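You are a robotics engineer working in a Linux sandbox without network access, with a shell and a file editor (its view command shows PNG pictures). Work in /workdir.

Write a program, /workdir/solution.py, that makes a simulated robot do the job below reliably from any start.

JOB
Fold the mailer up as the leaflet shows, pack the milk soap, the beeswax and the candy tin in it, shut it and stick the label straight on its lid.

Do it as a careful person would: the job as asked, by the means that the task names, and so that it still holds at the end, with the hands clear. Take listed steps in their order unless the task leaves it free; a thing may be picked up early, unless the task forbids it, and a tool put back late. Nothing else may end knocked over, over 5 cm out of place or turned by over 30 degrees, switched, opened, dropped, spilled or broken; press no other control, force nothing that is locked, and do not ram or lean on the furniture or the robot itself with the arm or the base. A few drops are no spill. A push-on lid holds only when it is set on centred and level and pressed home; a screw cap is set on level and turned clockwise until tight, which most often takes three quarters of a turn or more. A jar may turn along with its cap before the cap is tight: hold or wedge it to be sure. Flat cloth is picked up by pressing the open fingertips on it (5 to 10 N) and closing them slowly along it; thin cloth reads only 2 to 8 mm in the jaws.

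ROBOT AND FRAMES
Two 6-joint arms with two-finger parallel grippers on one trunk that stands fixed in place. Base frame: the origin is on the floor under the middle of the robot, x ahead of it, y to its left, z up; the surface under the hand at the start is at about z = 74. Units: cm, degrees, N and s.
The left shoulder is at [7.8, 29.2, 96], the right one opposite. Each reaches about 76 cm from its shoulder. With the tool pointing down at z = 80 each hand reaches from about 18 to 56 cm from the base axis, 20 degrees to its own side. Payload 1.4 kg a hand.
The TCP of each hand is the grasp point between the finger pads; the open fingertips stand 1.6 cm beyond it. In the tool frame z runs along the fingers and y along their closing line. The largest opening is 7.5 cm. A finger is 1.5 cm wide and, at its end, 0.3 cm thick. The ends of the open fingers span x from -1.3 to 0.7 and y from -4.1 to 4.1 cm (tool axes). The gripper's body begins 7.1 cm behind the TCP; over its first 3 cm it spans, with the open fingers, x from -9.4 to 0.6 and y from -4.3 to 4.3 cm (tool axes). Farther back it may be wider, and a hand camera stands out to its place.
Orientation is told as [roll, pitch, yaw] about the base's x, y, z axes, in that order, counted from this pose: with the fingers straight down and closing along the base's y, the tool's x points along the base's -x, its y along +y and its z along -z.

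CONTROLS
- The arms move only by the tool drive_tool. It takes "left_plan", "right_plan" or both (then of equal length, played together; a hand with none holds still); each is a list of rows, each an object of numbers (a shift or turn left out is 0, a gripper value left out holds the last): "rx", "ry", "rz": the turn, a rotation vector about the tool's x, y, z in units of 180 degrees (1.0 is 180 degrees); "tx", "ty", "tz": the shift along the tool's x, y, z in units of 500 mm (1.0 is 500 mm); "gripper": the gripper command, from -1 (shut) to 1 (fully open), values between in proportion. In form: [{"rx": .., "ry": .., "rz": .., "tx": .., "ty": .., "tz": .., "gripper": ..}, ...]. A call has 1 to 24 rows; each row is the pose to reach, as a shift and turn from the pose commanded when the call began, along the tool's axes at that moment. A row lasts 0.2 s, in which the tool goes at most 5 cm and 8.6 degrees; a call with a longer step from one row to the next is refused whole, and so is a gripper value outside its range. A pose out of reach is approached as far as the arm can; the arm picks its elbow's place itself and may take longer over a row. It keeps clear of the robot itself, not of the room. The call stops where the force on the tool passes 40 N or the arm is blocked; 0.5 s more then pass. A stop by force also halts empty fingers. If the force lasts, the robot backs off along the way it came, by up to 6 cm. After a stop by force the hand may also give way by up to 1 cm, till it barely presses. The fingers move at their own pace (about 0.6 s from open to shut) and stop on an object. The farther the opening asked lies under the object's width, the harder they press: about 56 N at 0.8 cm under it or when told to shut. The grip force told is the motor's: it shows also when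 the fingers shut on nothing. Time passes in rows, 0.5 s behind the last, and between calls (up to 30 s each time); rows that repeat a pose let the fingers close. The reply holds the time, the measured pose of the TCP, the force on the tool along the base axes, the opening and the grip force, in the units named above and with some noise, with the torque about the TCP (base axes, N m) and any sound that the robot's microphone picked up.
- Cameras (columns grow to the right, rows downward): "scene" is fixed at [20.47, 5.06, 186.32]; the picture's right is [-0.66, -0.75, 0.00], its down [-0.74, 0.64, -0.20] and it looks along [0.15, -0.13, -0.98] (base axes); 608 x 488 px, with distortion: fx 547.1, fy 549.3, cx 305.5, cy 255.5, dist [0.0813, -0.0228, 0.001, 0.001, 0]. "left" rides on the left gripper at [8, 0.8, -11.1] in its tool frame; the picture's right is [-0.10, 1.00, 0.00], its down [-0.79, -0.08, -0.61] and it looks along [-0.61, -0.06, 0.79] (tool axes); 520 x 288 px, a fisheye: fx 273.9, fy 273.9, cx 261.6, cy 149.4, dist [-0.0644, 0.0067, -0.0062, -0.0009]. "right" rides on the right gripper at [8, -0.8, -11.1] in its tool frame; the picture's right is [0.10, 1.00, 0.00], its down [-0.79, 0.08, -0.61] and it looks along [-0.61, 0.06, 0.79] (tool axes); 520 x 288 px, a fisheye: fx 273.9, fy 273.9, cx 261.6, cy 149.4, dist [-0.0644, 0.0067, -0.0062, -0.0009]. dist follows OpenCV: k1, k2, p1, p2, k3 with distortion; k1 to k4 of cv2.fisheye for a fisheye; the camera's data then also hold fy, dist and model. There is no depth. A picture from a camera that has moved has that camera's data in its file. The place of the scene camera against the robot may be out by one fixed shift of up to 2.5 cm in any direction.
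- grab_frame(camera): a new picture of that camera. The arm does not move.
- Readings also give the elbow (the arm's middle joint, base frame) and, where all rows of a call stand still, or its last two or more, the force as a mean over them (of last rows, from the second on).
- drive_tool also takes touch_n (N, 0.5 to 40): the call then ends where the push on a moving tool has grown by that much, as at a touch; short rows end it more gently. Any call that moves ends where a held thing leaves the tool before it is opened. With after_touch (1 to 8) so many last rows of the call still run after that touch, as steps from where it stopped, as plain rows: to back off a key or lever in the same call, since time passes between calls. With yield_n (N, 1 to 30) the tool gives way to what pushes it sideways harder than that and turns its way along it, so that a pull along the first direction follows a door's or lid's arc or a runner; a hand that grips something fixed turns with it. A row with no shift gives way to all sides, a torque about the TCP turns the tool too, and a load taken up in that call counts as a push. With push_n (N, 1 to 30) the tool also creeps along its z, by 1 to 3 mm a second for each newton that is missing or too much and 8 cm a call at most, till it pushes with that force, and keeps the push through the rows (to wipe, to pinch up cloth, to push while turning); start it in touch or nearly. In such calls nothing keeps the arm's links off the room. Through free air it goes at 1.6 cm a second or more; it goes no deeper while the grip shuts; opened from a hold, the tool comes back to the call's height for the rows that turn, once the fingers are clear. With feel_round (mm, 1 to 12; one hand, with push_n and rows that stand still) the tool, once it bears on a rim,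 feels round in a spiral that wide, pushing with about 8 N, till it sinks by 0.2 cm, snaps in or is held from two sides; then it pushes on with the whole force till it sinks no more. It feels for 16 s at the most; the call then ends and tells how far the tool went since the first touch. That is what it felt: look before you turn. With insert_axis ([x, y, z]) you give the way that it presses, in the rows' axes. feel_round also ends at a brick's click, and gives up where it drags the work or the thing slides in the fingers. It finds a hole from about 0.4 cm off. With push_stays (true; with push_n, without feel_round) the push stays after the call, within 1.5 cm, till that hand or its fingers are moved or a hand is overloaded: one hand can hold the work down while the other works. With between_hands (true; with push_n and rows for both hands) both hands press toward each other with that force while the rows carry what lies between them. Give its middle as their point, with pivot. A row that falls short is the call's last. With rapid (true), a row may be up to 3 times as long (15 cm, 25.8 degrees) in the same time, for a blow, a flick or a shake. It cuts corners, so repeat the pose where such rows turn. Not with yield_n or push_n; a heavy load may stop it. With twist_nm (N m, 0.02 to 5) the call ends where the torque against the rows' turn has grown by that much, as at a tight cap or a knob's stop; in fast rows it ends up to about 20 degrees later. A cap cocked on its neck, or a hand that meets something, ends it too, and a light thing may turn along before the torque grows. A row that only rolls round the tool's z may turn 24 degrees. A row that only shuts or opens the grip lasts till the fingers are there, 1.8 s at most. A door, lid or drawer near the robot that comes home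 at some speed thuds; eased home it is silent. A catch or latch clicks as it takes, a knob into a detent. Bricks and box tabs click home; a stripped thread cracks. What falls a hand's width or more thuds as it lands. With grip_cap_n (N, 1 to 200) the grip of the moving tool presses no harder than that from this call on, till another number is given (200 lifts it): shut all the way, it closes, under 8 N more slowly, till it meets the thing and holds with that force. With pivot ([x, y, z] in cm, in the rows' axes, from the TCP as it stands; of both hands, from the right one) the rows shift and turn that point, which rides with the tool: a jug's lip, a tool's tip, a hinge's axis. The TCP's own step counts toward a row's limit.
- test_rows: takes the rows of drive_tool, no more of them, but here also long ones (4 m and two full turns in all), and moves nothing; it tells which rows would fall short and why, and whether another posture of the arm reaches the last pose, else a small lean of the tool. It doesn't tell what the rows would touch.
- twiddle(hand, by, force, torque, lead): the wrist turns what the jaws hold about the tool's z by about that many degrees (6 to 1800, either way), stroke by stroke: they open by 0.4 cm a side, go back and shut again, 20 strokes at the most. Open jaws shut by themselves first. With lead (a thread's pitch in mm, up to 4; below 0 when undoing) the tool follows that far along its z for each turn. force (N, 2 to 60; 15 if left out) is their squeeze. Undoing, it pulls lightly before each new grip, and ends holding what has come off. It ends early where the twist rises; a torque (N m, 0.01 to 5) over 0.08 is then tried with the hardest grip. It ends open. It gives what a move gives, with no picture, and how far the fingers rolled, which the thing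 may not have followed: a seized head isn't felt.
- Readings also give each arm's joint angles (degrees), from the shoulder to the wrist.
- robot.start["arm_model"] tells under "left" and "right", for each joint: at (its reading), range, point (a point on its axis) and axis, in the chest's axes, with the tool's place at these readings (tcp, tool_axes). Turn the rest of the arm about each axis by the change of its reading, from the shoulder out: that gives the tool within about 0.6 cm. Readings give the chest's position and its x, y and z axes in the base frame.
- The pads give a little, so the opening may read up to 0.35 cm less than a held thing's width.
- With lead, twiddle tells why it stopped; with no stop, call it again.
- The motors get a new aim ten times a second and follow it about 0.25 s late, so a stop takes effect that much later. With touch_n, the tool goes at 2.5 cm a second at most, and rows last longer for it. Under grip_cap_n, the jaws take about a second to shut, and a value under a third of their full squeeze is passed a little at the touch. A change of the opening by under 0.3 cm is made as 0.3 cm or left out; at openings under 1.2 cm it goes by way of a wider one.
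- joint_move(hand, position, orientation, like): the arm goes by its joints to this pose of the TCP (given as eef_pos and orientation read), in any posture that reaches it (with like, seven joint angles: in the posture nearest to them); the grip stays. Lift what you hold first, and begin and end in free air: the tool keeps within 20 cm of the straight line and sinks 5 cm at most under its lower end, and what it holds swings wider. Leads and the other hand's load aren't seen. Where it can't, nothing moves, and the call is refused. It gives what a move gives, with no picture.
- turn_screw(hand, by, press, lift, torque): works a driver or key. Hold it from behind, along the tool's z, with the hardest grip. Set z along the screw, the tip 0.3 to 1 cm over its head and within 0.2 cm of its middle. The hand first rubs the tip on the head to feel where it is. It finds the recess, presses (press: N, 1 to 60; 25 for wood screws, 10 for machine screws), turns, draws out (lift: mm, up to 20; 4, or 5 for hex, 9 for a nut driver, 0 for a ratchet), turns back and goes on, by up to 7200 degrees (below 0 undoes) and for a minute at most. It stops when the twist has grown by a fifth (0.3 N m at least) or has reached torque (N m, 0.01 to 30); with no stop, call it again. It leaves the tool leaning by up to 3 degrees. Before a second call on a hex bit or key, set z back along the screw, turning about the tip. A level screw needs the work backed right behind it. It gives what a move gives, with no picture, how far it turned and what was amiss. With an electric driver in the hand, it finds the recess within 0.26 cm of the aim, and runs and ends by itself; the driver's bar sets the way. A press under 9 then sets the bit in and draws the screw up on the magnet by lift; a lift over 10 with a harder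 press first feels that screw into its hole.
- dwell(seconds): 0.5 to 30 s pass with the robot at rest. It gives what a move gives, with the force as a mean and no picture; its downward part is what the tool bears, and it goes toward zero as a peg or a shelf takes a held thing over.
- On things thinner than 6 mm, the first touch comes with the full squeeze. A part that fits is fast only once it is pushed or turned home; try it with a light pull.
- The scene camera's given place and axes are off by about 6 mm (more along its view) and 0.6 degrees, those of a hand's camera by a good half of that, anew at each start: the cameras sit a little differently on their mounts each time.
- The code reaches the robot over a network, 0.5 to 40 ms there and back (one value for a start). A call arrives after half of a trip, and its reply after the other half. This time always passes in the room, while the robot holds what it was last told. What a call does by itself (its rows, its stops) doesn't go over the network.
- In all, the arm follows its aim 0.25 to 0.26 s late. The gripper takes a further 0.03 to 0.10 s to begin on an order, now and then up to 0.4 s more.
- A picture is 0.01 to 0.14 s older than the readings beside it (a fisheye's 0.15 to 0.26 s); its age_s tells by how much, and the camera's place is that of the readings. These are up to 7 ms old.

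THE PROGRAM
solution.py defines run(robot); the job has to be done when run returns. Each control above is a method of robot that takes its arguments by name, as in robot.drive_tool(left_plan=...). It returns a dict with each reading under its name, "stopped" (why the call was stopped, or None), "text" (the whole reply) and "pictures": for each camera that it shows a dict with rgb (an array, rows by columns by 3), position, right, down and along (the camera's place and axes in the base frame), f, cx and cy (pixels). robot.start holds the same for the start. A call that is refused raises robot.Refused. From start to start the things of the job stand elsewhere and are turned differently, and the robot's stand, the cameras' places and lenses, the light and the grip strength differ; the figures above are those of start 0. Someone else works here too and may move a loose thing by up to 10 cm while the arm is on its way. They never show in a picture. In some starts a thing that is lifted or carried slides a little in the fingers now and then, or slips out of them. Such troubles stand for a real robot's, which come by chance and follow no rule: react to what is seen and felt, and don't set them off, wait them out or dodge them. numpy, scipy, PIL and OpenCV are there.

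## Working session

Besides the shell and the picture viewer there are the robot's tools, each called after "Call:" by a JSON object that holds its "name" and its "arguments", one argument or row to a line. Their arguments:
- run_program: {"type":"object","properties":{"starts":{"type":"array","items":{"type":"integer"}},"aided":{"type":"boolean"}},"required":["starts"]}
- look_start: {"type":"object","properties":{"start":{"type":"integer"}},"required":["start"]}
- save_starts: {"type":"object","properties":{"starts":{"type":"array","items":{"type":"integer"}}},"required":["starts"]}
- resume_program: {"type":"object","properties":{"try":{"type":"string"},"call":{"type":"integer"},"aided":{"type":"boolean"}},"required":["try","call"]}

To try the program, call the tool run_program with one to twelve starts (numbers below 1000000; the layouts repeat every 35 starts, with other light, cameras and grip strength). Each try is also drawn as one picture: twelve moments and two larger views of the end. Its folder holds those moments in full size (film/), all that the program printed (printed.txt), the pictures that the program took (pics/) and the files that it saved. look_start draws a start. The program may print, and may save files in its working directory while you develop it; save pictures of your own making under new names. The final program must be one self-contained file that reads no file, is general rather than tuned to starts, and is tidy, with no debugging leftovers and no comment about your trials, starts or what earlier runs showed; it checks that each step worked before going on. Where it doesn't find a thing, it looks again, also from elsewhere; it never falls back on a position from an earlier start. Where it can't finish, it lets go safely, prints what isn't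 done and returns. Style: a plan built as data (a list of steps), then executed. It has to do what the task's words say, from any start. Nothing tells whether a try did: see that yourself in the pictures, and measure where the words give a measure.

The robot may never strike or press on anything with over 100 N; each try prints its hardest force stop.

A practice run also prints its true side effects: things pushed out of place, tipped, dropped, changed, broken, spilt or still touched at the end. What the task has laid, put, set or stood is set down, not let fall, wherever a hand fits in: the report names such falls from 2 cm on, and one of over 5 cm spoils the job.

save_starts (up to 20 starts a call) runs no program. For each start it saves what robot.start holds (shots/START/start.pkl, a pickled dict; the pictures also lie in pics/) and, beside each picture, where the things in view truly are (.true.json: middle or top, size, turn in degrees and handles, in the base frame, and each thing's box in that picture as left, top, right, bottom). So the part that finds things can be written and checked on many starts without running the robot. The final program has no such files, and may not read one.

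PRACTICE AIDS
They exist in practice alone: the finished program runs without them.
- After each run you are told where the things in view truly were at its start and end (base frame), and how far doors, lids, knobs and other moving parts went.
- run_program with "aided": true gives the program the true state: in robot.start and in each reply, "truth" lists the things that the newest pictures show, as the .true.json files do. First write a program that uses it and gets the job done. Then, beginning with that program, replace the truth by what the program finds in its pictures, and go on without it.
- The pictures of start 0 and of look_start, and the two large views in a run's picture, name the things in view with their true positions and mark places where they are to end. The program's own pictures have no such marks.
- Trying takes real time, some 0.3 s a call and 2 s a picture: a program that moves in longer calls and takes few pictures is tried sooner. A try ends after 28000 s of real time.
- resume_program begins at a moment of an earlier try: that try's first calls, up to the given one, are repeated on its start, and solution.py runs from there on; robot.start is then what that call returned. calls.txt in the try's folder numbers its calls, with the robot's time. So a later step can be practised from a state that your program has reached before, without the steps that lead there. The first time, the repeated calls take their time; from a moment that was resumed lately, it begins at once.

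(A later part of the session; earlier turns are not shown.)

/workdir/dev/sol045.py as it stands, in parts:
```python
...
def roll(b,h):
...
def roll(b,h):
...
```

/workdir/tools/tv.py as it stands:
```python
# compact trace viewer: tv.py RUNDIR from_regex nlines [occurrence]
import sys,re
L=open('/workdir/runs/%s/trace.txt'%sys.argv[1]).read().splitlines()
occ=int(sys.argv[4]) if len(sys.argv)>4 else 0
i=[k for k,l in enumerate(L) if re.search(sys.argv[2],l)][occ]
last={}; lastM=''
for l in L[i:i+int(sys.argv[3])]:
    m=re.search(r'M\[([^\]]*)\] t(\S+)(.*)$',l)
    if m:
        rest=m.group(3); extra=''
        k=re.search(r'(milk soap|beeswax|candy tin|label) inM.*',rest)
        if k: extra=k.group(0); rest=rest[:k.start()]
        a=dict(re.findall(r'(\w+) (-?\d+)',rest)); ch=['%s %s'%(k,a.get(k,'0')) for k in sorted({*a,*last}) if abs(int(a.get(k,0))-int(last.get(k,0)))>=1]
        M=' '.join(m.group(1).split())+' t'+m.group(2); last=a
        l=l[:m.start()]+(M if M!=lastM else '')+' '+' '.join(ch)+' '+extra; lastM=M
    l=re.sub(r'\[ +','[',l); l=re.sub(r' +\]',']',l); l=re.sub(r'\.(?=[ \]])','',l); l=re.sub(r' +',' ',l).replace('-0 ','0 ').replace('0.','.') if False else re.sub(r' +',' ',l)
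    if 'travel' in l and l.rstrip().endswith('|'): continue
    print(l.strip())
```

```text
truly, at the start (base frame, cm): mailer middle [38.6, -10.7, 74.1], turned 32.0 degrees; milk soap middle [49.5, 21.3, 75.0], turned 9.0 degrees; mailer inside top [38.4, -10.4, 74.3], turned 32.0 degrees; beeswax middle [26.1, 28.9, 74.8], turned 72.0 degrees; candy tin middle [55.2, 39.4, 74.9], turned 23.0 degrees; label middle [42.1, -41.4, 81.5], turned -87.0 degrees; mailer left outer wall middle [27.9, -17.4, 74.1], turned to -0.0 degrees (shut 90.0, open 0.0); mailer left back ear middle [24.2, -9.4, 74.1], turned to 0.0 degrees (shut 90.0, open 0.0); mailer back wall middle [33.9, -3.2, 74.1], turned to -0.0 degrees (shut 90.0, open 0.0); mailer left wall top middle [24.8, -19.3, 74.1], turned to 0.0 degrees (shut 90.0, open 0.0); mailer left front ear middle [33.4, -24.2, 74.1], turned to -0.0 degrees (shut 90.0, open 0.0); mailer left inner wall middle [21.8, -21.1, 74.1], turned to 0.0 degrees (shut 90.0, open 0.0); mailer front wall middle [43.3, -18.3, 74.1], turned to 0.0 degrees (shut 90.0, open 0.0); mailer left lid wing middle [20.3, -1.3, 74.1], turned to 0.0 degrees (shut 90.0, open 0.0); mailer lid middle [29.3, 4.3, 74.1], turned to -0.0 degrees (shut 90.0, open 0.0); mailer right back ear middle [43.7, 2.8, 74.1], turned to 0.0 degrees (shut 90.0, open 0.0)
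truly, at the end (base frame, cm): mailer middle [46.2, 4.9, 74.1], turned -96.0 degrees; milk soap middle [48.5, 57.3, 75.0], turned 33.0 degrees; mailer inside top [46.6, 4.8, 74.3], turned -96.0 degrees; beeswax middle [38.3, 53.1, 74.8], turned 36.0 degrees; candy tin middle [55.2, 39.4, 74.9], turned 23.0 degrees; label middle [42.1, -41.4, 81.5], turned -87.0 degrees; label feeder middle [45.9, -41.3, 77.7], turned -87.0 degrees; mailer left front ear middle [41.3, 16.9, 77.3], turned to -11.2 degrees (shut 90.0, open 0.0); mailer left inner wall middle [48.2, 24.5, 74.2], turned to -0.0 degrees (shut 90.0, open 0.0)
truly, parts that move: mailer left outer wall turns from 90 (shut) to 0 (open) degrees: -0 at the start, -0 to 0.3 on the way, 0 at the end; mailer left back ear turns from 90 (shut) to 0 (open) degrees: 0 at the start, -27.9 to 0 on the way, -12.7 at the end; mailer back wall turns from 90 (shut) to 0 (open) degrees: -0 at the start, -0 to 147.1 on the way, 88.2 at the end; mailer left wall top turns from 90 (shut) to 0 (open) degrees: 0 at the start, 0 to 0.1 on the way, 0 at the end; mailer left front ear turns from 90 (shut) to 0 (open) degrees: -0 at the start, -26.1 to 0.1 on the way, -11.2 at the end; mailer left inner wall turns from 90 (shut) to 0 (open) degrees: 0 at the start, 0 to 0 on the way, -0 at the end; mailer front wall turns from 90 (shut) to 0 (open) degrees: 0 at the start, 0 to 145.9 on the way, 90.2 at the end; mailer left lid wing turns from 90 (shut) to 0 (open) degrees: 0 at the start, 0 to 0.1 on the way, 0.1 at the end
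Trouble in "roll the right wall over the ears": the right top stands at only -4 degrees
 526 #236 TROUBLE the right top stands at only -4 degrees | M[46.6  5.  -5. ] t0 back 88 front 91 Lbe -13 Lfe -11 Rbe 90 Rfe 90 Ri 100 Ro 90 Rt 80 Rw 4
Trouble in "roll the right wall over the ears": the right top stands at only -4 degrees
 582 #267 TROUBLE the right top stands at only -4 degrees | M[46.4  4.9 -6. ] t0 back 88 front 90 Lbe -13 Lfe -11 Rbe 90 Rfe 90 Ri 100 Ro 90 Rt 79 Rw 4
Trouble in "roll the right wall over the ears": the right top stands at only -10 degrees
 638 #298 TROUBLE the right top stands at only -10 degrees | M[46.2  4.8 -6. ] t0 back 88 front 90 Lbe -13 Lfe -11 Rbe 90 Rfe 90 Ri 100 Ro 90 Rt 79 Rw 4
Not done: roll the right wall over the ears; click the right wall home; place the mailer for its left side; fold the left ears in; stand the back wall upright; lift the left wall; roll the left wall over the ears; click the left wall home; place the box for closing; pack the milk soap; pack the beeswax; pack the candy tin; shut the lid with its wings and flap inside; stick the label on the lid; press the label down
 649 #304 END M[46.2  4.9 -6. ] t0 back 88 front 90 Lbe -13 Lfe -11 Rbe 90 Rfe 90 Ri 100 Ro 90 Rt 79 Rw 4 milk soap inM [-3.2 52.4  1. ] yaw 39 tilt 0 beeswax inM [-12.9  47.1   0.8] yaw 42 tilt 0 candy tin inM [ 5.3 35.3  0.9] yaw 29 tilt 0 label inM [  0.8 -46.5   7.5] yaw 9 tilt 0

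start 5: the program ran to its end; ended at 431 s after 218 calls; force stops 0; side effects: none; picture: runs/049_start5/film.png
truly, at the start (base frame, cm): mailer middle [32.5, 0.7, 74.1], turned -108.0 degrees; milk soap middle [27.0, 38.2, 75.0], turned -126.0 degrees; mailer inside top [32.9, 0.6, 74.3], turned -108.0 degrees; beeswax middle [37.3, 32.4, 74.8], turned 40.0 degrees; candy tin middle [37.9, 48.3, 74.9], turned 132.0 degrees; label middle [47.2, -26.6, 81.5], turned -87.0 degrees; mailer right outer wall middle [28.5, -11.2, 74.1], turned to -0.0 degrees (shut 90.0, open 0.0); mailer right front ear middle [20.6, -7.4, 74.1], turned to -0.0 degrees (shut 90.0, open 0.0); mailer front wall middle [24.1, 3.5, 74.1], turned to 0.0 degrees (shut 90.0, open 0.0); mailer right wall top middle [27.4, -14.6, 74.1], turned to 0.0 degrees (shut 90.0, open 0.0); mailer right back ear middle [37.2, -13.0, 74.1], turned to 0.0 degrees (shut 90.0, open 0.0); mailer back wall middle [41.0, -2.1, 74.1], turned to -0.0 degrees (shut 90.0, open 0.0); mailer right inner wall middle [26.3, -18.0, 74.1], turned to 0.0 degrees (shut 90.0, open 0.0); mailer left front ear middle [27.9, 14.4, 74.1], turned to -0.0 degrees (shut 90.0, open 0.0); mailer left outer wall middle [36.5, 12.7, 74.1], turned to -0.0 degrees (shut 90.0, open 0.0); mailer left inner wall middle [38.8, 19.4, 74.1], turned to 0.0 degrees (shut 90.0, open 0.0)
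truly, at the end (base frame, cm): mailer middle [37.5, 11.8, 74.2], turned -1.0 degrees; milk soap middle [46.0, 55.2, 75.0], turned -147.0 degrees; mailer inside top [37.5, 12.2, 74.3], turned -1.0 degrees; beeswax middle [36.0, 59.6, 74.8], turned 48.0 degrees; candy tin middle [55.5, 58.9, 74.9], turned 133.0 degrees; label middle [47.2, -26.6, 81.5], turned -87.0 degrees; mailer left lid wing middle [27.3, 29.7, 74.2], turned to -0.0 degrees (shut 90.0, open 0.0); mailer tuck flap middle [38.1, 37.8, 74.2], turned to 0.0 degrees (shut 90.0, open 0.0); mailer lid middle [37.9, 29.5, 74.2], turned to 0.0 degrees (shut 90.0, open 0.0); mailer left back ear middle [26.2, 20.8, 74.2], turned to 0.0 degrees (shut 90.0, open 0.0); mailer back wall middle [37.7, 20.7, 74.2], turned to -0.0 degrees (shut 90.0, open 0.0); mailer right lid wing middle [48.5, 29.3, 74.2], turned to 0.3 degrees (shut 90.0, open 0.0); label feeder middle [51.0, -26.4, 77.7], turned -87.0 degrees; mailer left wall top middle [21.4, 12.2, 74.2], turned to -0.0 degrees (shut 90.0, open 0.0); mailer left outer wall middle [24.9, 12.1, 74.2], turned to 0.0 degrees (shut 90.0, open 0.0); mailer left inner wall middle [17.8, 12.3, 74.2], turned to 0.0 degrees (shut 90.0, open 0.0)
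truly, parts that move: mailer right outer wall turns from 90 (shut) to 0 (open) degrees: -0 at the start, -0 to -0 on the way, -0 at the end; mailer right front ear turns from 90 (shut) to 0 (open) degrees: -0 at the start, -0 to -0 on the way, 0 at the end; mailer front wall turns from 90 (shut) to 0 (open) degrees: 0 at the start, 0 to 0 on the way, 0 at the end; mailer right wall top turns from 90 (shut) to 0 (open) degrees: 0 at the start, 0 to 0.1 on the way, 0.1 at the end; mailer right back ear turns from 90 (shut) to 0 (open) degrees: 0 at the start, 0 to 0 on the way, 0 at the end; mailer back wall turns from 90 (shut) to 0 (open) degrees: -0 at the start, -0 to -0 on the way, -0 at the end; mailer right inner wall turns from 90 (shut) to 0 (open) degrees: 0 at the start, 0 to 0 on the way, -0 at the end; mailer left front ear turns from 90 (shut) to 0 (open) degrees: -0 at the start, -0 to -0 on the way, 0 at the end
ain": right hand out of reach, approached as far as the arm can: row 9 (row 9: the arm would meet the other arm; short by 0.4 cm and 1.0 degrees)
 294 #135 TROUBLE right hand out of reach, approached as far as the arm can: row 9 (row 9: the arm would meet the other arm; short by 0.4 cm and 1.0 degrees) | M[37.5 11.8 89. ] t0 
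Backing off the right hand: right hand out of reach, approached as far as the arm can: row 1 (row 1: the arm would meet the other arm; short by 1.1 cm and 0.0 degrees)
Trouble in "calibrate the arms again": right hand out of reach, approached as far as the arm can: row 9 (row 9: the arm would meet the other arm; short by 0.3 cm and 1.0 degrees)
 361 #172 TROUBLE right hand out of reach, approached as far as the arm can: row 9 (row 9: the arm would meet the other arm; short by 0.3 cm and 1.0 degrees) | M[37.5 11.8 89. ] t0 
Backing off the right hand: right hand out of reach, approached as far as the arm can: row 1 (row 1: the arm would meet the other arm; short by 1.4 cm and 0.0 degrees)
Trouble in "calibrate the arms again": right hand out of reach, approached as far as the arm can: row 9 (row 9: the arm would meet the other arm; short by 0.3 cm and 1.0 degrees)
 419 #210 TROUBLE right hand out of reach, approached as far as the arm can: row 9 (row 9: the arm would meet the other arm; short by 0.3 cm and 1.0 degrees) | M[37.5 11.8 89. ] t0 
Backing off the left hand: the robot refused: it found no way there; nothing moved
Backing off the right hand: right hand out of reach, approached as far as the arm can: row 1 (row 1: the arm would meet the other arm; short by 1.2 cm and 0.0 degrees)
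Not done: calibrate the arms again; lift the front wall; lift the back wall; fold the back wall up; fold the front wall up; place the mailer for its right side; fold the right ears in; stand the back wall upright; lift the right wall; roll the right wall over the ears; click the right wall home; place the mailer for its left side; fold the left ears in; stand the back wall upright; lift the left wall; roll the left wall over the ears; click the left wall home; place the box for closing; pack the milk soap; pack the beeswax; pack the candy tin; shut the lid with its wings and flap inside; stick the label on the lid; press the label down
 431 #217 END M[37.5 11.8 89. ] t0  milk soap inM [43.5 -7.7  1. ] yaw -56 tilt 0 beeswax inM [47.8  2.3  0.8] yaw -41 tilt 0 candy tin inM [ 47.4 -17.2   0.9] yaw 44 tilt 0 label inM [-38.2 -10.4   7.5] yaw -86 tilt 0

start 6: the program ran to its end; ended at 346 s after 149 calls; force stops 0; side effects: none; picture: runs/049_start6/film.png
truly, at the start (base frame, cm): mailer middle [36.1, 11.7, 74.1], turned -103.0 degrees; milk soap middle [30.9, 32.0, 75.0], turned 23.0 degrees; mailer inside top [36.5, 11.6, 74.3], turned -103.0 degrees; beeswax middle [35.1, 44.0, 74.8], turned -140.0 degrees; candy tin middle [55.5, 27.9, 74.9], turned 148.0 degrees; label middle [44.5, -33.4, 81.5], turned -91.0 degrees; mailer right front ear middle [25.1, 2.4, 74.1], turned to -0.0 degrees (shut 90.0, open 0.0); mailer right outer wall middle [33.4, -0.6, 74.1], turned to -0.0 degrees (shut 90.0, open 0.0); mailer right wall top middle [32.6, -4.1, 74.1], turned to 0.0 degrees (shut 90.0, open 0.0); mailer right inner wall middle [31.8, -7.6, 74.1], turned to 0.0 degrees (shut 90.0, open 0.0); mailer left front ear middle [30.0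, 24.8, 74.1], turned to -0.0 degrees (shut 90.0, open 0.0); mailer left outer wall middle [38.8, 24.0, 74.1], turned to -0.0 degrees (shut 90.0, open 0.0); mailer left wall top middle [39.6, 27.5, 74.1], turned to 0.0 degrees (shut 90.0, open 0.0); mailer front wall middle [27.5, 13.6, 74.1], turned to 0.0 degrees (shut 90.0, open 0.0); mailer right back ear middle [42.2, -1.4, 74.1], turned to 0.0 degrees (shut 90.0, open 0.0); mailer left inner wall middle [40.4, 30.9, 74.1], turned to 0.0 degrees (shut 90.0, open 0.0)
truly, at the end (base frame, cm): mailer middle [31.8, 8.2, 74.2], turned -26.0 degrees; milk soap middle [46.4, 50.3, 75.0], turned 26.0 degrees; mailer inside top [31.9, 8.5, 74.3], turned -26.0 degrees; beeswax middle [55.7, 52.1, 74.8], turned -156.0 degrees; candy tin middle [59.4, 42.4, 74.9], turned 158.0 degrees; label middle [44.5, -33.4, 81.5], turned -91.0 degrees; mailer left lid wing middle [30.1, 28.7, 74.4], turned to 5.0 degrees (shut 90.0, open 0.0); mailer left back ear middle [25.3, 21.1, 74.3], turned to 2.8 degrees (shut 90.0, open 0.0); mailer tuck flap middle [43.3, 31.5, 74.2], turned to 0.3 degrees (shut 90.0, open 0.0); label feeder middle [48.3, -33.5, 77.7], turned -91.0 degrees; mailer lid middle [39.6, 24.0, 74.2], turned to 0.1 degrees (shut 90.0, open 0.0); mailer left inner wall middle [14.1, 16.9, 74.2], turned to -0.0 degrees (shut 90.0, open 0.0); mailer left wall top middle [17.3, 15.3, 74.2], turned to -0.0 degrees (shut 90.0, open 0.0); mailer left outer wall middle [20.5, 13.7, 74.2], turned to 0.0 degrees (shut 90.0, open 0.0); mailer back wall middle [35.7, 16.2, 74.2], turned to -0.1 degrees (shut 90.0, open 0.0)
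truly, parts that move: mailer right front ear turns from 90 (shut) to 0 (open) degrees: -0 at the start, -0.2 to 0.1 on the way, 0.1 at the end; mailer right outer wall turns from 90 (shut) to 0 (open) degrees: -0 at the start, -0.1 to -0 on the way, -0 at the end; mailer right wall top turns from 90 (shut) to 0 (open) degrees: 0 at the start, 0 to 0.2 on the way, 0.2 at the end; mailer right inner wall turns from 90 (shut) to 0 (open) degrees: 0 at the start, 0 to 0 on the way, 0 at the end; mailer left front ear turns from 90 (shut) to 0 (open) degrees: -0 at the start, -0 to -0 on the way, 0 at the end; mailer left outer wall turns from 90 (shut) to 0 (open) degrees: -0 at the start, -0 to 0.3 on the way, 0 at the end; mailer left wall top turns from 90 (shut) to 0 (open) degrees: 0 at the start, 0 to 0 on the way, -0 at the end; mailer front wall turns from 90 (shut) to 0 (open) degrees: 0 at the start, -0.1 to 0.3 on the way, 0.2 at the end
Trouble in "turn the blank across the table": stopped in row 7 (right hand): the arm was blocked (hand on something outside); the commanded pose is now the measured one
 219 #99 TROUBLE stopped in row 7 (right hand): the arm was blocked (hand on something outside); the commanded pose is now the measured one | M[33.1  8.4 58. ] t0 
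Trouble in "turn the blank across the table": stopped in row 13 (right hand): the arm was blocked (hand on something outside); the commanded pose is now the measured one
 278 #120 TROUBLE stopped in row 13 (right hand): the arm was blocked (hand on something outside); the commanded pose is now the measured one | M[32.2  8.4 64. ] t0 
Trouble in "turn the blank across the table": stopped in row 13 (right hand): the arm was blocked (hand on something outside); the commanded pose is now the measured one
 332 #140 TROUBLE stopped in row 13 (right hand): the arm was blocked (hand on something outside); the commanded pose is now the measured one | M[31.3  8.4 63. ] t0 Lbe 3 Lw 4
Not done: turn the blank across the table; calibrate the arms again; lift the front wall; lift the back wall; fold the back wall up; fold the front wall up; place the mailer for its right side; fold the right ears in; stand the back wall upright; lift the right wall; roll the right wall over the ears; click the right wall home; place the mailer for its left side; fold the left ears in; stand the back wall upright; lift the left wall; roll the left wall over the ears; click the left wall home; place the box for closing; pack the milk soap; pack the beeswax; pack the candy tin; shut the lid with its wings and flap inside; stick the label on the lid; press the label down
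 346 #149 END M[31.8  8.2 64. ] t0 Lbe 3 Lw 5 milk soap inM [44.2  5.3  1. ] yaw -38 tilt 0 beeswax inM [49.9 -2.2  0.8] yaw -40 tilt 0 candy tin inM [42.8 -9.8  0.9] yaw -86 tilt 0 label inM [-31.8 -29.7   7.5] yaw -65 tilt 0

start 7: the program ran to its end; ended at 582 s after 279 calls; force stops 0; side effects: none; picture: runs/049_start7/film.png
truly, at the start (base frame, cm): mailer middle [32.6, -16.4, 74.1], turned -74.0 degrees; milk soap middle [27.4, 38.8, 75.0], turned 65.0 degrees; mailer inside top [33.0, -16.3, 74.3], turned -74.0 degrees; beeswax middle [44.6, 17.9, 74.8], turned -10.0 degrees; candy tin middle [48.9, 36.4, 74.9], turned -165.0 degrees; label middle [57.2, -38.5, 81.5], turned -92.0 degrees; mailer left outer wall middle [29.2, -4.3, 74.1], turned to -0.0 degrees (shut 90.0, open 0.0); mailer left back ear middle [37.9, -3.0, 74.1], turned to 0.0 degrees (shut 90.0, open 0.0); mailer left wall top middle [28.2, -0.9, 74.1], turned to 0.0 degrees (shut 90.0, open 0.0); mailer back wall middle [41.2, -14.0, 74.1], turned to -0.0 degrees (shut 90.0, open 0.0); mailer left front ear middle [21.0, -7.8, 74.1], turned to -0.0 degrees (shut 90.0, open 0.0); mailer front wall middle [24.1, -18.9, 74.1], turned to 0.0 degrees (shut 90.0, open 0.0); mailer left inner wall middle [27.2, 2.5, 74.1], turned to 0.0 degrees (shut 90.0, open 0.0); mailer left lid wing middle [46.7, -1.4, 74.1], turned to 0.0 degrees (shut 90.0, open 0.0); mailer lid middle [49.6, -11.6, 74.1], turned to -0.0 degrees (shut 90.0, open 0.0); mailer right outer wall middle [36.1, -28.5, 74.1], turned to -0.0 degrees (shut 90.0, open 0.0)
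truly, at the end (base frame, cm): mailer middle [42.8, 6.8, 74.1], turned -89.0 degrees; milk soap middle [27.4, 38.8, 75.0], turned 65.0 degrees; mailer inside top [43.2, 6.8, 74.3], turned -89.0 degrees; beeswax middle [43.5, 56.3, 74.8], turned 35.0 degrees; candy tin middle [48.9, 36.4, 74.9], turned -165.0 degrees; label middle [57.2, -38.5, 81.5], turned -92.0 degrees; mailer left inner wall middle [42.4, 26.5, 74.2], turned to 0.0 degrees (shut 90.0, open 0.0); mailer left front ear middle [36.2, 18.2, 77.2], turned to -11.4 degrees (shut 90.0, open 0.0); mailer left wall top middle [42.5, 23.0, 74.2], turned to -0.0 degrees (shut 90.0, open 0.0); mailer left lid wing middle [49.3, 17.6, 86.1], turned to 0.1 degrees (shut 90.0, open 0.0); mailer left outer wall middle [42.5, 19.4, 74.2], turned to 0.0 degrees (shut 90.0, open 0.0)
truly, parts that move: mailer left outer wall turns from 90 (shut) to 0 (open) degrees: -0 at the start, -0 to 0.5 on the way, 0 at the end; mailer left back ear turns from 90 (shut) to 0 (open) degrees: 0 at the start, -27.9 to 0.1 on the way, -12.7 at the end; mailer left wall top turns from 90 (shut) to 0 (open) degrees: 0 at the start, 0 to 0 on the way, -0 at the end; mailer back wall turns from 90 (shut) to 0 (open) degrees: -0 at the start, -0 to 147.2 on the way, 85.5 at the end; mailer left front ear turns from 90 (shut) to 0 (open) degrees: -0 at the start, -26.9 to -0 on the way, -11.4 at the end; mailer front wall turns from 90 (shut) to 0 (open) degrees: 0 at the start, 0 to 146.2 on the way, 86 at the end; mailer left inner wall turns from 90 (shut) to 0 (open) degrees: 0 at the start, 0 to 0 on the way, 0 at the end; mailer left lid wing turns from 90 (shut) to 0 (open) degrees: 0 at the start, 0 to 0.1 on the way, 0.1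 at the end
Trouble in "roll the right wall over the ears": the right outer stands at only 53 degrees
 463 #212 TROUBLE the right outer stands at only 53 degrees | M[42.6  6.8  0. ] t0 back 85 front 91 Lbe -13 Lfe -11 Rbe 84 Rfe 89 Ri 62 Ro 51 Rt 52 Rw 3
Trouble in "roll the right wall over the ears": the right outer stands at only 48 degrees
 518 #243 TROUBLE the right outer stands at only 48 degrees | M[42.7  7.   1. ] t0 back 86 front 90 Lbe -13 Lfe -11 Rbe 84 Rfe 89 Ri 63 Ro 47 Rt 53
Trouble in "roll the right wall over the ears": stopped in row 8 (right hand): the arm was blocked; the commanded pose is now the measured one
 566 #270 TROUBLE stopped in row 8 (right hand): the arm was blocked; the commanded pose is now the measured one | M[42.9  7.   1. ] t0 back 86 front 90 Lbe -13 Lfe -11 Rbe 124 Rfe 110 Ri 73 Ro 62 Rt 45
Not done: roll the right wall over the ears; click the right wall home; place the mailer for its left side; fold the left ears in; stand the back wall upright; lift the left wall; roll the left wall over the ears; click the left wall home; place the box for closing; pack the milk soap; pack the beeswax; pack the candy tin; shut the lid with its wings and flap inside; stick the label on the lid; press the label down
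 582 #279 END M[42.8  6.8  1. ] t0 back 86 front 86 Lbe -13 Lfe -11 Rbe 84 Rfe 92 Ri 63 Ro 51 Rt 48 milk soap inM [-14.8  32.3   1. ] yaw 64 tilt 0 beeswax inM [ 1.6 49.5  0.8] yaw 34 tilt 0 candy tin inM [ 6.6 29.5  0.9] yaw 14 tilt 0 label inM [ 13.6 -45.5   7.5] yaw -3 tilt 0

start 8: the program ran to its end; ended at 812 s after 387 calls; force stops 0; side effects: none; picture: runs/049_start8/film.png
truly, at the start (base frame, cm): mailer middle [43.0, 5.4, 74.1], turned -101.0 degrees; milk soap middle [57.7, 34.1, 75.0], turned -169.0 degrees; mailer inside top [43.3, 5.3, 74.3], turned -101.0 degrees; beeswax middle [46.0, 35.5, 74.8], turned 97.0 degrees; candy tin middle [34.0, 31.3, 74.9], turned 32.0 degrees; label middle [55.6, -36.0, 81.5], turned -79.0 degrees; mailer right front ear middle [32.2, -4.2, 74.1], turned to -0.0 degrees (shut 90.0, open 0.0); mailer right outer wall middle [40.6, -7.0, 74.1], turned to -0.0 degrees (shut 90.0, open 0.0); mailer right wall top middle [39.9, -10.5, 74.1], turned to 0.0 degrees (shut 90.0, open 0.0); mailer front wall middle [34.2, 7.1, 74.1], turned to 0.0 degrees (shut 90.0, open 0.0); mailer right inner wall middle [39.3, -13.9, 74.1], turned to 0.0 degrees (shut 90.0, open 0.0); mailer right back ear middle [49.4, -7.5, 74.1], turned to 0.0 degrees (shut 90.0, open 0.0); mailer left front ear middle [36.5, 18.4, 74.1], turned to -0.0 degrees (shut 90.0, open 0.0); mailer back wall middle [51.7, 3.8, 74.1], turned to -0.0 degrees (shut 90.0, open 0.0); mailer left outer wall middle [45.3, 17.8, 74.1], turned to -0.0 degrees (shut 90.0, open 0.0); mailer right lid wing middle [58.3, -8.3, 74.1], turned to 0.0 degrees (shut 90.0, open 0.0)
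truly, at the end (base frame, cm): mailer middle [41.6, 8.4, 74.1], turned -85.0 degrees; milk soap middle [57.3, 59.7, 75.0], turned -151.0 degrees; mailer inside top [42.0, 8.4, 74.3], turned -85.0 degrees; beeswax middle [45.5, 59.4, 74.8], turned 37.0 degrees; candy tin middle [32.8, 58.8, 74.9], turned 35.0 degrees; label middle [55.6, -36.0, 81.5], turned -79.0 degrees; mailer left inner wall middle [40.1, 28.0, 74.2], turned to -0.1 degrees (shut 90.0, open 0.0); mailer left front ear middle [34.5, 19.3, 77.2], turned to -6.7 degrees (shut 90.0, open 0.0); mailer left wall top middle [40.4, 24.5, 74.2], turned to -0.2 degrees (shut 90.0, open 0.0); mailer left lid wing middle [48.2, 19.5, 86.0], turned to 1.0 degrees (shut 90.0, open 0.0); mailer left outer wall middle [40.7, 20.9, 74.2], turned to 0.2 degrees (shut 90.0, open 0.0); mailer left back ear middle [47.4, 20.3, 77.1], turned to -12.5 degrees (shut 90.0, open 0.0)
truly, parts that move: mailer right front ear turns from 90 (shut) to 0 (open) degrees: -0 at the start, -19.2 to 169.7 on the way, 96 at the end; mailer right outer wall turns from 90 (shut) to 0 (open) degrees: -0 at the start, -0.4 to 90.6 on the way, 20.4 at the end; mailer right wall top turns from 90 (shut) to 0 (open) degrees: 0 at the start, 0 to 118.1 on the way, 66.3 at the end; mailer front wall turns from 90 (shut) to 0 (open) degrees: 0 at the start, 0 to 143.5 on the way, 84.5 at the end; mailer right inner wall turns from 90 (shut) to 0 (open) degrees: 0 at the start, 0 to 74.6 on the way, 39.2 at the end; mailer right back ear turns from 90 (shut) to 0 (open) degrees: 0 at the start, -27.9 to 153.1 on the way, 91 at the end; mailer left front ear turns from 90 (shut) to 0 (open) degrees: -0 at the start, -19.2 to -0 on the way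, -6.7 at the end; mailer back wall turns from 90 (shut) to 0 (open) degrees: -0 at the start, -0.3 to 147 on the way, 81.1 at the end
Trouble in "fold the right ears in": the right front ear stands at only -0 degrees
 447 #205 TROUBLE the right front ear stands at only -0 degrees | M[41.9  7.9  5. ] t0 back 69 front 90 Lbe -13 Lfe -7 Rbe 85 Rfe 92
Trouble in "roll the right wall over the ears": the right outer stands at only 50 degrees
 572 #263 TROUBLE the right outer stands at only 50 degrees | M[41.8  8.   5. ] t0 back 83 front 90 Lbe -13 Lfe -7 Rbe 89 Rfe 89 Ri 37 Ro 51 Rt 56
Trouble in "roll the right wall over the ears": the right outer stands at only -3 degrees
 640 #300 TROUBLE the right outer stands at only -3 degrees | M[42.   8.4  6. ] t0 back 76 front 90 Lbe -12 Lfe -7 Rbe 91 Rfe 96 Ri 39 Ro 20 Rt 67
Trouble in "lift the right wall": the right outer stands at only 11 degrees
 703 #331 TROUBLE the right outer stands at only 11 degrees | M[41.8  8.3  5. ] t0 back 86 front 90 Lbe -12 Lfe -7 Rbe 91 Rfe 96 Ri 39 Ro 20 Rt 66
Trouble in "lift the right wall": the right outer stands at only -2 degrees
 753 #356 TROUBLE the right outer stands at only -2 degrees | M[41.6  8.3  5. ] t0 back 84 front 90 Lbe -12 Lfe -7 Rbe 91 Rfe 96 Ri 39 Ro 20 Rt 66
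Trouble in "lift the right wall": the right outer stands at only 5 degrees
 801 #381 TROUBLE the right outer stands at only 5 degrees | M[41.7  8.4  5. ] t0 back 81 front 90 Lbe -12 Lfe -7 Rbe 91 Rfe 96 Ri 39 Ro 20 Rt 66
Not done: lift the right wall; roll the right wall over the ears; click the right wall home; place the mailer for its left side; fold the left ears in; stand the back wall upright; lift the left wall; roll the left wall over the ears; click the left wall home; place the box for closing; pack the milk soap; pack the beeswax; pack the candy tin; shut the lid with its wings and flap inside; stick the label on the lid; press the label down
 812 #387 END M[41.6  8.4  5. ] t0 back 81 front 84 Lbe -12 Lfe -7 Rbe 91 Rfe 96 Ri 39 Ro 20 Rt 66 milk soap inM [20.1 49.7  1. ] yaw 24 tilt 0 beeswax inM [ 8.3 50.5  0.8] yaw 32 tilt 0 candy tin inM [-4.4 51.   0.9] yaw 30 tilt 0 label inM [ 10.1 -45.5   7.5] yaw 6 tilt 0

start 9: the program ran to its end; ended at 717 s after 326 calls; force stops 0; side effects: none; picture: runs/049_start9/film.png
truly, at the start (base frame, cm): mailer middle [40.0, -8.6, 74.1], turned 52.0 degrees; milk soap middle [27.4, 26.8, 75.0], turned 85.0 degrees; mailer inside top [39.7, -8.4, 74.3], turned 52.0 degrees; beeswax middle [40.3, 38.2, 74.8], turned -150.0 degrees; candy tin middle [51.0, 29.6, 74.9], turned -146.0 degrees; label middle [54.8, -41.5, 81.5], turned -125.0 degrees; mailer back wall middle [33.0, -3.2, 74.1], turned to -0.0 degrees (shut 90.0, open 0.0); mailer left back ear middle [26.1, -12.4, 74.1], turned to 0.0 degrees (shut 90.0, open 0.0); mailer right lid wing middle [32.5, 10.6, 74.1], turned to 0.0 degrees (shut 90.0, open 0.0); mailer left outer wall middle [32.4, -18.6, 74.1], turned to -0.0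 degrees (shut 90.0, open 0.0); mailer left wall top middle [30.2, -21.4, 74.1], turned to 0.0 degrees (shut 90.0, open 0.0); mailer left lid wing middle [19.6, -6.2, 74.1], turned to 0.0 degrees (shut 90.0, open 0.0); mailer lid middle [26.1, 2.2, 74.1], turned to -0.0 degrees (shut 90.0, open 0.0); mailer right back ear middle [40.1, 5.8, 74.1], turned to 0.0 degrees (shut 90.0, open 0.0); mailer front wall middle [47.1, -14.0, 74.1], turned to 0.0 degrees (shut 90.0, open 0.0); mailer left inner wall middle [28.0, -24.2, 74.1], turned to 0.0 degrees (shut 90.0, open 0.0)
truly, at the end (base frame, cm): mailer middle [42.6, 9.5, 74.1], turned -85.0 degrees; milk soap middle [48.9, 52.7, 75.0], turned -153.0 degrees; mailer inside top [42.9, 9.5, 74.3], turned -85.0 degrees; beeswax middle [54.7, 44.6, 74.8], turned -165.0 degrees; candy tin middle [32.9, 52.9, 74.9], turned -102.0 degrees; label middle [54.8, -41.5, 81.5], turned -125.0 degrees; mailer left inner wall middle [40.8, 29.1, 74.2], turned to -0.0 degrees (shut 90.0, open 0.0); mailer left front ear middle [35.3, 20.4, 77.2], turned to -8.0 degrees (shut 90.0, open 0.0); mailer left wall top middle [41.1, 25.6, 74.2], turned to 0.0 degrees (shut 90.0, open 0.0); mailer left lid wing middle [48.4, 20.6, 86.1], turned to 0.1 degrees (shut 90.0, open 0.0); mailer left outer wall middle [41.4, 22.0, 74.2], turned to 0.2 degrees (shut 90.0, open 0.0); mailer left back ear middle [48.0, 21.5, 77.2], turned to -12.2 degrees (shut 90.0, open 0.0); label feeder middle [57.9, -43.7, 77.7], turned -125.0 degrees
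truly, parts that move: mailer back wall turns from 90 (shut) to 0 (open) degrees: -0 at the start, -0 to 146.3 on the way, 84.2 at the end; mailer left back ear turns from 90 (shut) to 0 (open) degrees: 0 at the start, -27.3 to 0 on the way, -12.2 at the end; mailer right lid wing turns from 90 (shut) to 0 (open) degrees: 0 at the start, 0 to 14.8 on the way, 2.8 at the end; mailer left outer wall turns from 90 (shut) to 0 (open) degrees: -0 at the start, -0 to 0.5 on the way, 0.2 at the end; mailer left wall top turns from 90 (shut) to 0 (open) degrees: 0 at the start, 0 to 0.1 on the way, 0 at the end; mailer left lid wing turns from 90 (shut) to 0 (open) degrees: 0 at the start, 0 to 0.1 on the way, 0.1 at the end; mailer lid turns from 90 (shut) to 0 (open) degrees: -0 at the start, -9.9 to 10 on the way, 0.7 at the end; mailer right back ear turns from 90 (shut) to 0 (open) degrees: 0 at the start, -27.3 to 158.9 on the way, 90.3 at the end
Trouble in "roll the right wall over the ears": the right outer stands at only 48 degrees
 581 #252 TROUBLE the right outer stands at only 48 degrees | M[42.2  8.6  4. ] t0 back 84 front 91 Lbe -12 Lfe -8 Rbe 85 Rfe 89 Ri 42 Ro 51 Rt 53 Rw 3
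Trouble in "roll the right wall over the ears": the right outer stands at only 47 degrees
 651 #289 TROUBLE the right outer stands at only 47 degrees | M[42.6  9.2  5. ] t0 back 86 front 90 Lbe -12 Lfe -8 Rbe 85 Rfe 94 Ri 42 Ro 47 Rt 53 Rw 3
Trouble in "roll the right wall over the ears": the right outer stands at only 51 degrees
 707 #320 TROUBLE the right outer stands at only 51 degrees | M[42.6  9.5  5. ] t0 back 84 front 90 Lbe -12 Lfe -8 Rbe 90 Rfe 94 Ri 42 Ro 48 Rt 53 Rw 3
Not done: roll the right wall over the ears; click the right wall home; place the mailer for its left side; fold the left ears in; stand the back wall upright; lift the left wall; roll the left wall over the ears; click the left wall home; place the box for closing; pack the milk soap; pack the beeswax; pack the candy tin; shut the lid with its wings and flap inside; stick the label on the lid; press the label down
 717 #326 END M[42.6  9.5  5. ] t0 back 84 front 85 Lbe -12 Lfe -8 Rbe 90 Rfe 94 Ri 42 Ro 48 Rt 53 Rw 3 milk soap inM [10.  42.5  1. ] yaw 22 tilt 0 beeswax inM [15.1 33.9  0.8] yaw 10 tilt 0 candy tin inM [-5.9 44.1  0.9] yaw 73 tilt 0 label inM [  7.7 -51.9   7.5] yaw -40 tilt 0

start 10: the program ran to its end; ended at 1012 s after 463 calls; force stops 1, the hardest at 40 N; side effects: none; picture: runs/049_start10/film.png
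truly, at the start (base frame, cm): mailer middle [38.7, 4.4, 74.1], turned -65.0 degrees; milk soap middle [36.3, 37.4, 75.0], turned -18.0 degrees; mailer inside top [39.0, 4.6, 74.3], turned -65.0 degrees; beeswax middle [40.3, 27.4, 74.8], turned 90.0 degrees; candy tin middle [47.6, 30.8, 74.9], turned -179.0 degrees; label middle [45.7, -25.5, 81.5], turned -96.0 degrees; mailer front wall middle [30.7, 0.6, 74.1], turned to 0.0 degrees (shut 90.0, open 0.0); mailer right front ear middle [35.7, -9.8, 74.1], turned to 0.0 degrees (shut 90.0, open 0.0); mailer left inner wall middle [30.2, 22.2, 74.2], turned to -0.0 degrees (shut 90.0, open 0.0); mailer left wall top middle [31.7, 19.0, 74.2], turned to -0.0 degrees (shut 90.0, open 0.0); mailer left front ear middle [25.8, 11.0, 74.2], turned to 0.0 degrees (shut 90.0, open 0.0); mailer left outer wall middle [33.3, 15.8, 74.2], turned to 0.0 degrees (shut 90.0, open 0.0); mailer right outer wall middle [44.1, -7.0, 74.2], turned to 0.0 degrees (shut 90.0, open 0.0); mailer left back ear middle [41.7, 18.5, 74.2], turned to 0.0 degrees (shut 90.0, open 0.0); mailer right wall top middle [45.6, -10.2, 74.2], turned to -0.0 degrees (shut 90.0, open 0.0); mailer right inner wall middle [47.1, -13.4, 74.2], turned to -0.0 degrees (shut 90.0, open 0.0)
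truly, at the end (base frame, cm): mailer middle [49.3, -0.2, 74.1], turned -80.0 degrees; milk soap middle [52.4, 47.6, 75.0], turned 20.0 degrees; mailer inside top [49.7, -0.2, 74.3], turned -80.0 degrees; beeswax middle [56.0, 37.6, 74.8], turned -172.0 degrees; candy tin middle [39.1, 46.9, 74.9], turned -147.0 degrees; label middle [45.7, -25.5, 81.5], turned -96.0 degrees; label feeder middle [49.4, -25.8, 77.7], turned -96.0 degrees
truly, parts that move: mailer front wall turns from 90 (shut) to 0 (open) degrees: 0 at the start, 0 to 145.6 on the way, 90 at the end; mailer right front ear turns from 90 (shut) to 0 (open) degrees: 0 at the start, -25 to 165.2 on the way, 89.5 at the end; mailer left inner wall turns from 90 (shut) to 0 (open) degrees: -0 at the start, -8.6 to 84.6 on the way, 52.1 at the end; mailer left wall top turns from 90 (shut) to 0 (open) degrees: -0 at the start, -6.8 to 98.8 on the way, 61.6 at the end; mailer left front ear turns from 90 (shut) to 0 (open) degrees: 0 at the start, -25 to 161.9 on the way, 88.4 at the end; mailer left outer wall turns from 90 (shut) to 0 (open) degrees: 0 at the start, 0 to 90.5 on the way, 76 at the end; mailer right outer wall turns from 90 (shut) to 0 (open) degrees: 0 at the start, 0 to 90.5 on the way, 89.6 at the end; mailer left back ear turns from 90 (shut) to 0 (open) degrees: 0 at the start, -27.9 to 165.7 on the way, 87.9 at the end
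Trouble in "turn the blank across the table": stopped in row 23 (right hand): the force on the tool passed its limit at 40 N (the readings are from after the stop); the commanded pose is now the measured one
 180 #84 TROUBLE stopped in row 23 (right hand): the force on the tool passed its limit at 40 N (the readings are from after the stop); the commanded pose is now the measured one | M[36.   7.8 55. ] t0 
Trouble in "fold the right ears in": the right front ear stands at only -1 degrees
 516 #227 TROUBLE the right front ear stands at only -1 degrees | M[35.3 18.3 12. ] t0 back 69 front 92 Lbe -13 Lfe -10 Rbe 86 Rfe 91
Trouble in "lift the right wall": the right outer stands at only 3 degrees
 615 #269 TROUBLE the right outer stands at only 3 degrees | M[35.3 18.4 12. ] t0 back 86 front 90 Lbe -13 Lfe -10 Rbe 89 Rfe 93 Rw 3
Trouble in "lift the right wall": the right outer stands at only -0 degrees
 668 #294 TROUBLE the right outer stands at only -0 degrees | M[35.2 18.4 11. ] t0 back 84 front 91 Lbe -13 Lfe -10 Rbe 89 Rfe 93 Rw 3
Trouble in "roll the left wall over the ears": the left outer stands at only 70 degrees
 890 #396 TROUBLE the left outer stands at only 70 degrees | M[49.6 -0.3 10. ] t0 back 88 front 90 Lbe 89 Lfe 89 Li 38 Lo 72 Lt 66 Lw 88 Rbe 90 Rfe 90 Ri 90 Ro 90 Rt 89 Rw 3
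Trouble in "roll the left wall over the ears": the left outer stands at only 58 degrees
 946 #427 TROUBLE the left outer stands at only 58 degrees | M[49.3 -0.1 11. ] t0 back 88 front 90 Lbe 89 Lfe 89 Li 47 Lo 64 Lt 63 Lw 88 Rbe 90 Rfe 90 Ri 90 Ro 90 Rt 89 Rw 3
Trouble in "roll the left wall over the ears": stopped in row 8 (left hand): the arm was blocked; the commanded pose is now the measured one
 995 #454 TROUBLE stopped in row 8 (left hand): the arm was blocked; the commanded pose is now the measured one | M[49.5 -0.2  9. ] t1 back 88 front 91 Lbe 92 Lfe 90 Li 71 Lo 78 Lt 49 Lw 100 Rbe 90 Rfe 90 Ri 90 Ro 90 Rt 89 Rw 3
Not done: roll the left wall over the ears; click the left wall home; place the box for closing; pack the milk soap; pack the beeswax; pack the candy tin; shut the lid with its wings and flap inside; stick the label on the lid; press the label down
1012 #463 END M[49.3 -0.2 10. ] t0 back 88 front 90 Lbe 88 Lfe 88 Li 52 Lo 76 Lt 62 Lw 88 Rbe 90 Rfe 90 Ri 90 Ro 90 Rt 89 Rw 3 milk soap inM [11.4 46.5  1. ] yaw 10 tilt 0 beeswax inM [13.2 36.1  0.8] yaw -2 tilt 0 candy tin inM [-1.9 48.2  0.9] yaw 23 tilt 0 label inM [ -7.9 -24.3   7.5] yaw -16 tilt 0

start 11: the program ran to its end; ended at 609 s after 290 calls; force stops 0; side effects: none; picture: runs/049_start11/film.png
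truly, at the start (base frame, cm): mailer middle [38.1, -0.4, 74.1], turned -25.0 degrees; milk soap middle [50.8, 43.5, 75.0], turned 15.0 degrees; mailer inside top [38.2, 0.0, 74.3], turned -25.0 degrees; beeswax middle [40.6, 36.6, 74.8], turned -156.0 degrees; candy tin middle [65.2, 24.5, 74.9], turned 124.0 degrees; label middle [32.4, -33.7, 81.5], turned -91.0 degrees; label feeder middle [36.2, -33.8, 77.7], turned -91.0 degrees; mailer left lid wing middle [36.1, 20.1, 74.1], turned to 0.0 degrees (shut 90.0, open 0.0); mailer tuck flap middle [49.2, 23.1, 74.1], turned to -0.0 degrees (shut 90.0, open 0.0); mailer lid middle [45.6, 15.6, 74.1], turned to -0.0 degrees (shut 90.0, open 0.0); mailer left back ear middle [31.4, 12.5, 74.1], turned to 0.0 degrees (shut 90.0, open 0.0); mailer back wall middle [41.9, 7.7, 74.1], turned to -0.0 degrees (shut 90.0, open 0.0); mailer right lid wing middle [55.2, 11.0, 74.1], turned to 0.0 degrees (shut 90.0, open 0.0); mailer left wall top middle [23.5, 6.6, 74.1], turned to -0.0 degrees (shut 90.0, open 0.0); mailer left outer wall middle [26.7, 5.0, 74.1], turned to -0.0 degrees (shut 90.0, open 0.0); mailer left inner wall middle [20.3, 8.1, 74.1], turned to -0.0 degrees (shut 90.0, open 0.0)
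truly, at the end (base frame, cm): mailer middle [39.5, 13.0, 74.1], turned -84.0 degrees; milk soap middle [50.8, 43.5, 75.0], turned 15.0 degrees; mailer inside top [39.9, 13.1, 74.3], turned -84.0 degrees; beeswax middle [40.2, 47.5, 74.8], turned -153.0 degrees; candy tin middle [59.1, 47.5, 74.9], turned 141.0 degrees; label middle [32.4, -33.7, 81.5], turned -91.0 degrees; label feeder middle [36.2, -33.8, 77.7], turned -91.0 degrees; mailer left inner wall middle [37.4, 32.6, 74.2], turned to -0.0 degrees (shut 90.0, open 0.0); mailer left front ear middle [32.0, 23.8, 77.2], turned to -7.9 degrees (shut 90.0, open 0.0); mailer left wall top middle [37.8, 29.1, 74.2], turned to -0.0 degrees (shut 90.0, open 0.0); mailer left lid wing middle [45.3, 24.3, 86.1], turned to 0.1 degrees (shut 90.0, open 0.0); mailer left outer wall middle [38.2, 25.5, 74.2], turned to 0.0 degrees (shut 90.0, open 0.0); mailer left back ear middle [44.8, 25.1, 77.2], turned to -12.6 degrees (shut 90.0, open 0.0); mailer tuck flap middle [47.5, 13.9, 94.4], turned to -1.2 degrees (shut 90.0, open 0.0); mailer front wall middle [33.6, 12.4, 77.4], turned to 84.9 degrees (shut 90.0, open 0.0); mailer lid middle [46.4, 13.7, 86.1], turned to -1.1 degrees (shut 90.0, open 0.0)
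truly, parts that move: mailer left lid wing turns from 90 (shut) to 0 (open) degrees: 0 at the start, 0 to 0.1 on the way, 0.1 at the end; mailer tuck flap turns from 90 (shut) to 0 (open) degrees: -0 at the start, -1.3 to 3.2 on the way, -1.2 at the end; mailer lid turns from 90 (shut) to 0 (open) degrees: -0 at the start, -6.5 to 9.9 on the way, -1.1 at the end; mailer left back ear turns from 90 (shut) to 0 (open) degrees: 0 at the start, -27.9 to 0 on the way, -12.6 at the end; mailer back wall turns from 90 (shut) to 0 (open) degrees: -0 at the start, -0 to 147.1 on the way, 84.1 at the end; mailer right lid wing turns from 90 (shut) to 0 (open) degrees: 0 at the start, -1.4 to 14.5 on the way, -1.4 at the end; mailer left wall top turns from 90 (shut) to 0 (open) degrees: -0 at the start, -0 to -0 on the way, -0 at the end; mailer left outer wall turns from 90 (shut) to 0 (open) degrees: -0 at the start, -0 to 0.3 on the way, 0 at the end
Trouble in "roll the right wall over the ears": the right outer stands at only 54 degrees
 487 #222 TROUBLE the right outer stands at only 54 degrees | M[39.6 12.9  5. ] t0 back 84 front 90 Lbe -13 Lfe -8 Rbe 84 Rfe 89 Ri 63 Ro 51 Rt 51
Trouble in "roll the right wall over the ears": the right outer stands at only 48 degrees
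 543 #253 TROUBLE the right outer stands at only 48 degrees | M[39.6 13.   6. ] t0 back 86 front 90 Lbe -13 Lfe -8 Rbe 84 Rfe 89 Ri 63 Ro 47 Rt 52
Trouble in "roll the right wall over the ears": the right outer stands at only 49 degrees
 599 #284 TROUBLE the right outer stands at only 49 degrees | M[39.5 13.   6. ] t0 back 84 front 90 Lbe -13 Lfe -8 Rbe 92 Rfe 94 Ri 61 Ro 47 Rt 51
Not done: roll the right wall over the ears; click the right wall home; place the mailer for its left side; fold the left ears in; stand the back wall upright; lift the left wall; roll the left wall over the ears; click the left wall home; place the box for closing; pack the milk soap; pack the beeswax; pack the candy tin; shut the lid with its wings and flap inside; stick the label on the lid; press the label down
 609 #290 END M[39.5 13.   6. ] t0 back 84 front 85 Lbe -13 Lfe -8 Rbe 92 Rfe 94 Ri 61 Ro 47 Rt 51 milk soap inM [14.4 29.2  1. ] yaw 9 tilt 0 beeswax inM [ 4.3 34.2  0.8] yaw 21 tilt 0 candy tin inM [23.1 32.3  0.9] yaw -45 tilt 0 label inM [-11.9 -45.7   7.5] yaw -7 tilt 0
```

```bash
cd /workdir
python3 tools/tv.py 049_start11 "STEP 12" 22; echo; python3 tools/tv.py 049_start4 "STEP 12" 22
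```

```text
455 #206 STEP 12 roll the right wall over the ears
459 #207 travel r [41.3 -11.4 81] | 39.6 12.9 5 t0 Lbe -13 Lfe -8 Rbe 83 Rfe 94 Ro 44 back 84 front 90
460 #208 r [-1 -21.3 5] err[-0.2 0.1 -0] F[0 -1 2] w3.0 |
465 #209 r [-1 -9.8 10.6] err[0 0.4 0.4] F[-2 -1 0] w3.0 | Rbe 90 Ro 90 Rt 3 back 83
466 #210 r [-1 -7.3 10.8] err[-0.1 0.3 0.4] F[0 -1 3] w7.4 | Rbe 91 Ri 13 Rt 18
468 #211 r [-1 -5.9 9.9] err[-0.2 0.3 0.2] F[-1 -2 2] w7.4 | Ri 14 Rt 37
469 #212 r [-1 -4.8 8.2] err[-0.1 0.2 0] F[-1 -1 1] w7.44 | Rbe 90 Ri 13 Rt 64
470 #213 r [-1 -4.4 6.6] err[-0.2 -0.3 -0.2] F[-1 -1 3] w7.44 | Rbe 89 Ri 12 Ro 88 Rt 89
472 #214 r [-1 -4.8 4.7] err[-0.1 -0.6 -0.4] F[-1 -2 3] w6.22 | Rbe 90 Ri 40 Rt 90 back 84
473 #215 r [-1 -5.6 3.3] err[-0 -0.3 -0.1] F[-1 -1 2] w4.77 | Rbe 89 Rfe 91 Ri 52 Rt 91
475 #216 r [-1 -6.9 2.4] err[0.1 0.4 0.4] F[-2 -1 2] w3.18 | Rbe 90 Rfe 90 Ri 61 Ro 89 Rt 92
476 #217 r [-1 -9 2.4] err[0.1 0.1 0.3] F[-1 -1 2] w0.85 | Ri 111 Ro 90 Rt 69
478 #218 r [-1 -9 0.8] err[-0.2 0.2 1.4] F[-2 -2 21] w0.85 | Ri 110 Rt 70
481 #219 r [-1 -9 0.8] err[0.2 0.5 0.4] F[0 0 2] w3.0 | Rbe 89 Ri 95 Ro 89 Rt 72
482 #220 r [-4 -9 10] err[0.2 -0.1 0.1] F[0 0 -1] w3.0 | Rbe 84 Rfe 89 Ri 63 Ro 51 Rt 51
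487 #222 LOOK [40 12.9 5.5] back 85 front 84 Ro 54 Rt 13 | d [0.4 0 0.5]
487 #222 TROUBLE the right outer stands at only 54 degrees |
489 #224 l [-5.6 4.4 3.8] err[-0.1 -0.1 -0] F[0 0 1] w1.44 | front 85
491 #225 l [-5.6 7.2 10.1] err[-0.1 0.1 -0.1] F[0 -1 -2] w1.44 |

496 #220 STEP 12 roll the right wall over the ears
500 #221 travel r [44.6 -18.7 81] | 46.6 5.1 -5 t0 Lbe -13 Lfe -11 Rbe 82 Rfe 95 Ro 44 Rw 4 back 83 front 91
501 #222 r [-1 -21.3 5] err[-0.2 0 -0.1] F[0 -2 2] w3.01 |
505 #223 r [-1 -9.8 10.6] err[-0.2 0.3 0.3] F[-2 -1 1] w3.0 | Rbe 89 Ro 89 Rt 3 back 82
507 #224 r [-1 -7.3 10.8] err[-0.3 0.4 0.1] F[0 -2 3] w7.37 | Rbe 91 Ri 13 Ro 90 Rt 22
508 #225 r [-1 -5.9 9.9] err[-0.3 0.4 -0.2] F[0 -1 1] w7.37 | Ri 14 Rt 43
510 #226 r [-1 -4.8 8.2] err[-0.3 0 -0.2] F[0 -1 0] w7.37 | Ri 16 Rt 65
511 #227 r [-1 -4.4 6.6] err[-0.2 -0.3 -0.4] F[0 -2 2] w7.37 | Ri 35 Rt 69
512 #228 r [-1 -4.8 4.7] err[-0.2 -0.5 -0.5] F[-2 0 2] w6.24 | 46.6 5 -5 t0 Rbe 90 Ri 55 Rt 77 back 83
514 #229 r [-1 -5.6 3.3] err[-0.1 -0.3 0] F[0 -1 2] w4.76 | Ri 63 Rt 81
515 #230 r [-1 -6.9 2.4] err[0 0.4 0.3] F[-1 -1 1] w3.18 | Rbe 89 Rfe 91 Ri 67 Ro 89 Rt 87
517 #231 r [-1 -9 2.4] err[-0.1 0.1 0.2] F[-2 -1 0] w0.85 | Rbe 90 Rfe 90 Ri 111 Ro 90 Rt 69
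517 #232 HEARD click, click
519 #232 r [-1 -9 0.8] err[-0.3 0.1 -0.1] F[1 0 14] w0.94 | Ri 100 Rt 80 back 87
521 #233 r [-1 -9 0.8] err[-0 -0 -0.1] F[0 -1 1] w3.02 | back 88
522 #234 r [-4 -9 10] err[0.1 -0.1 -0.2] F[1 0 -1] w3.02 |
526 #236 LOOK [48 5.4 -5.6] back 89 front 75 Ro 91 Rt -4 | d [1.4 0.4 -0.6]
526 #236 TROUBLE the right top stands at only -4 degrees |
529 #238 l [-5.6 4.2 3.8] err[0.2 -0.1 -0] F[-1 0 0] w1.44 |
530 #239 l [-5.6 7 10.1] err[-0 0.1 0] F[-1 0 -2] w1.44 |
```

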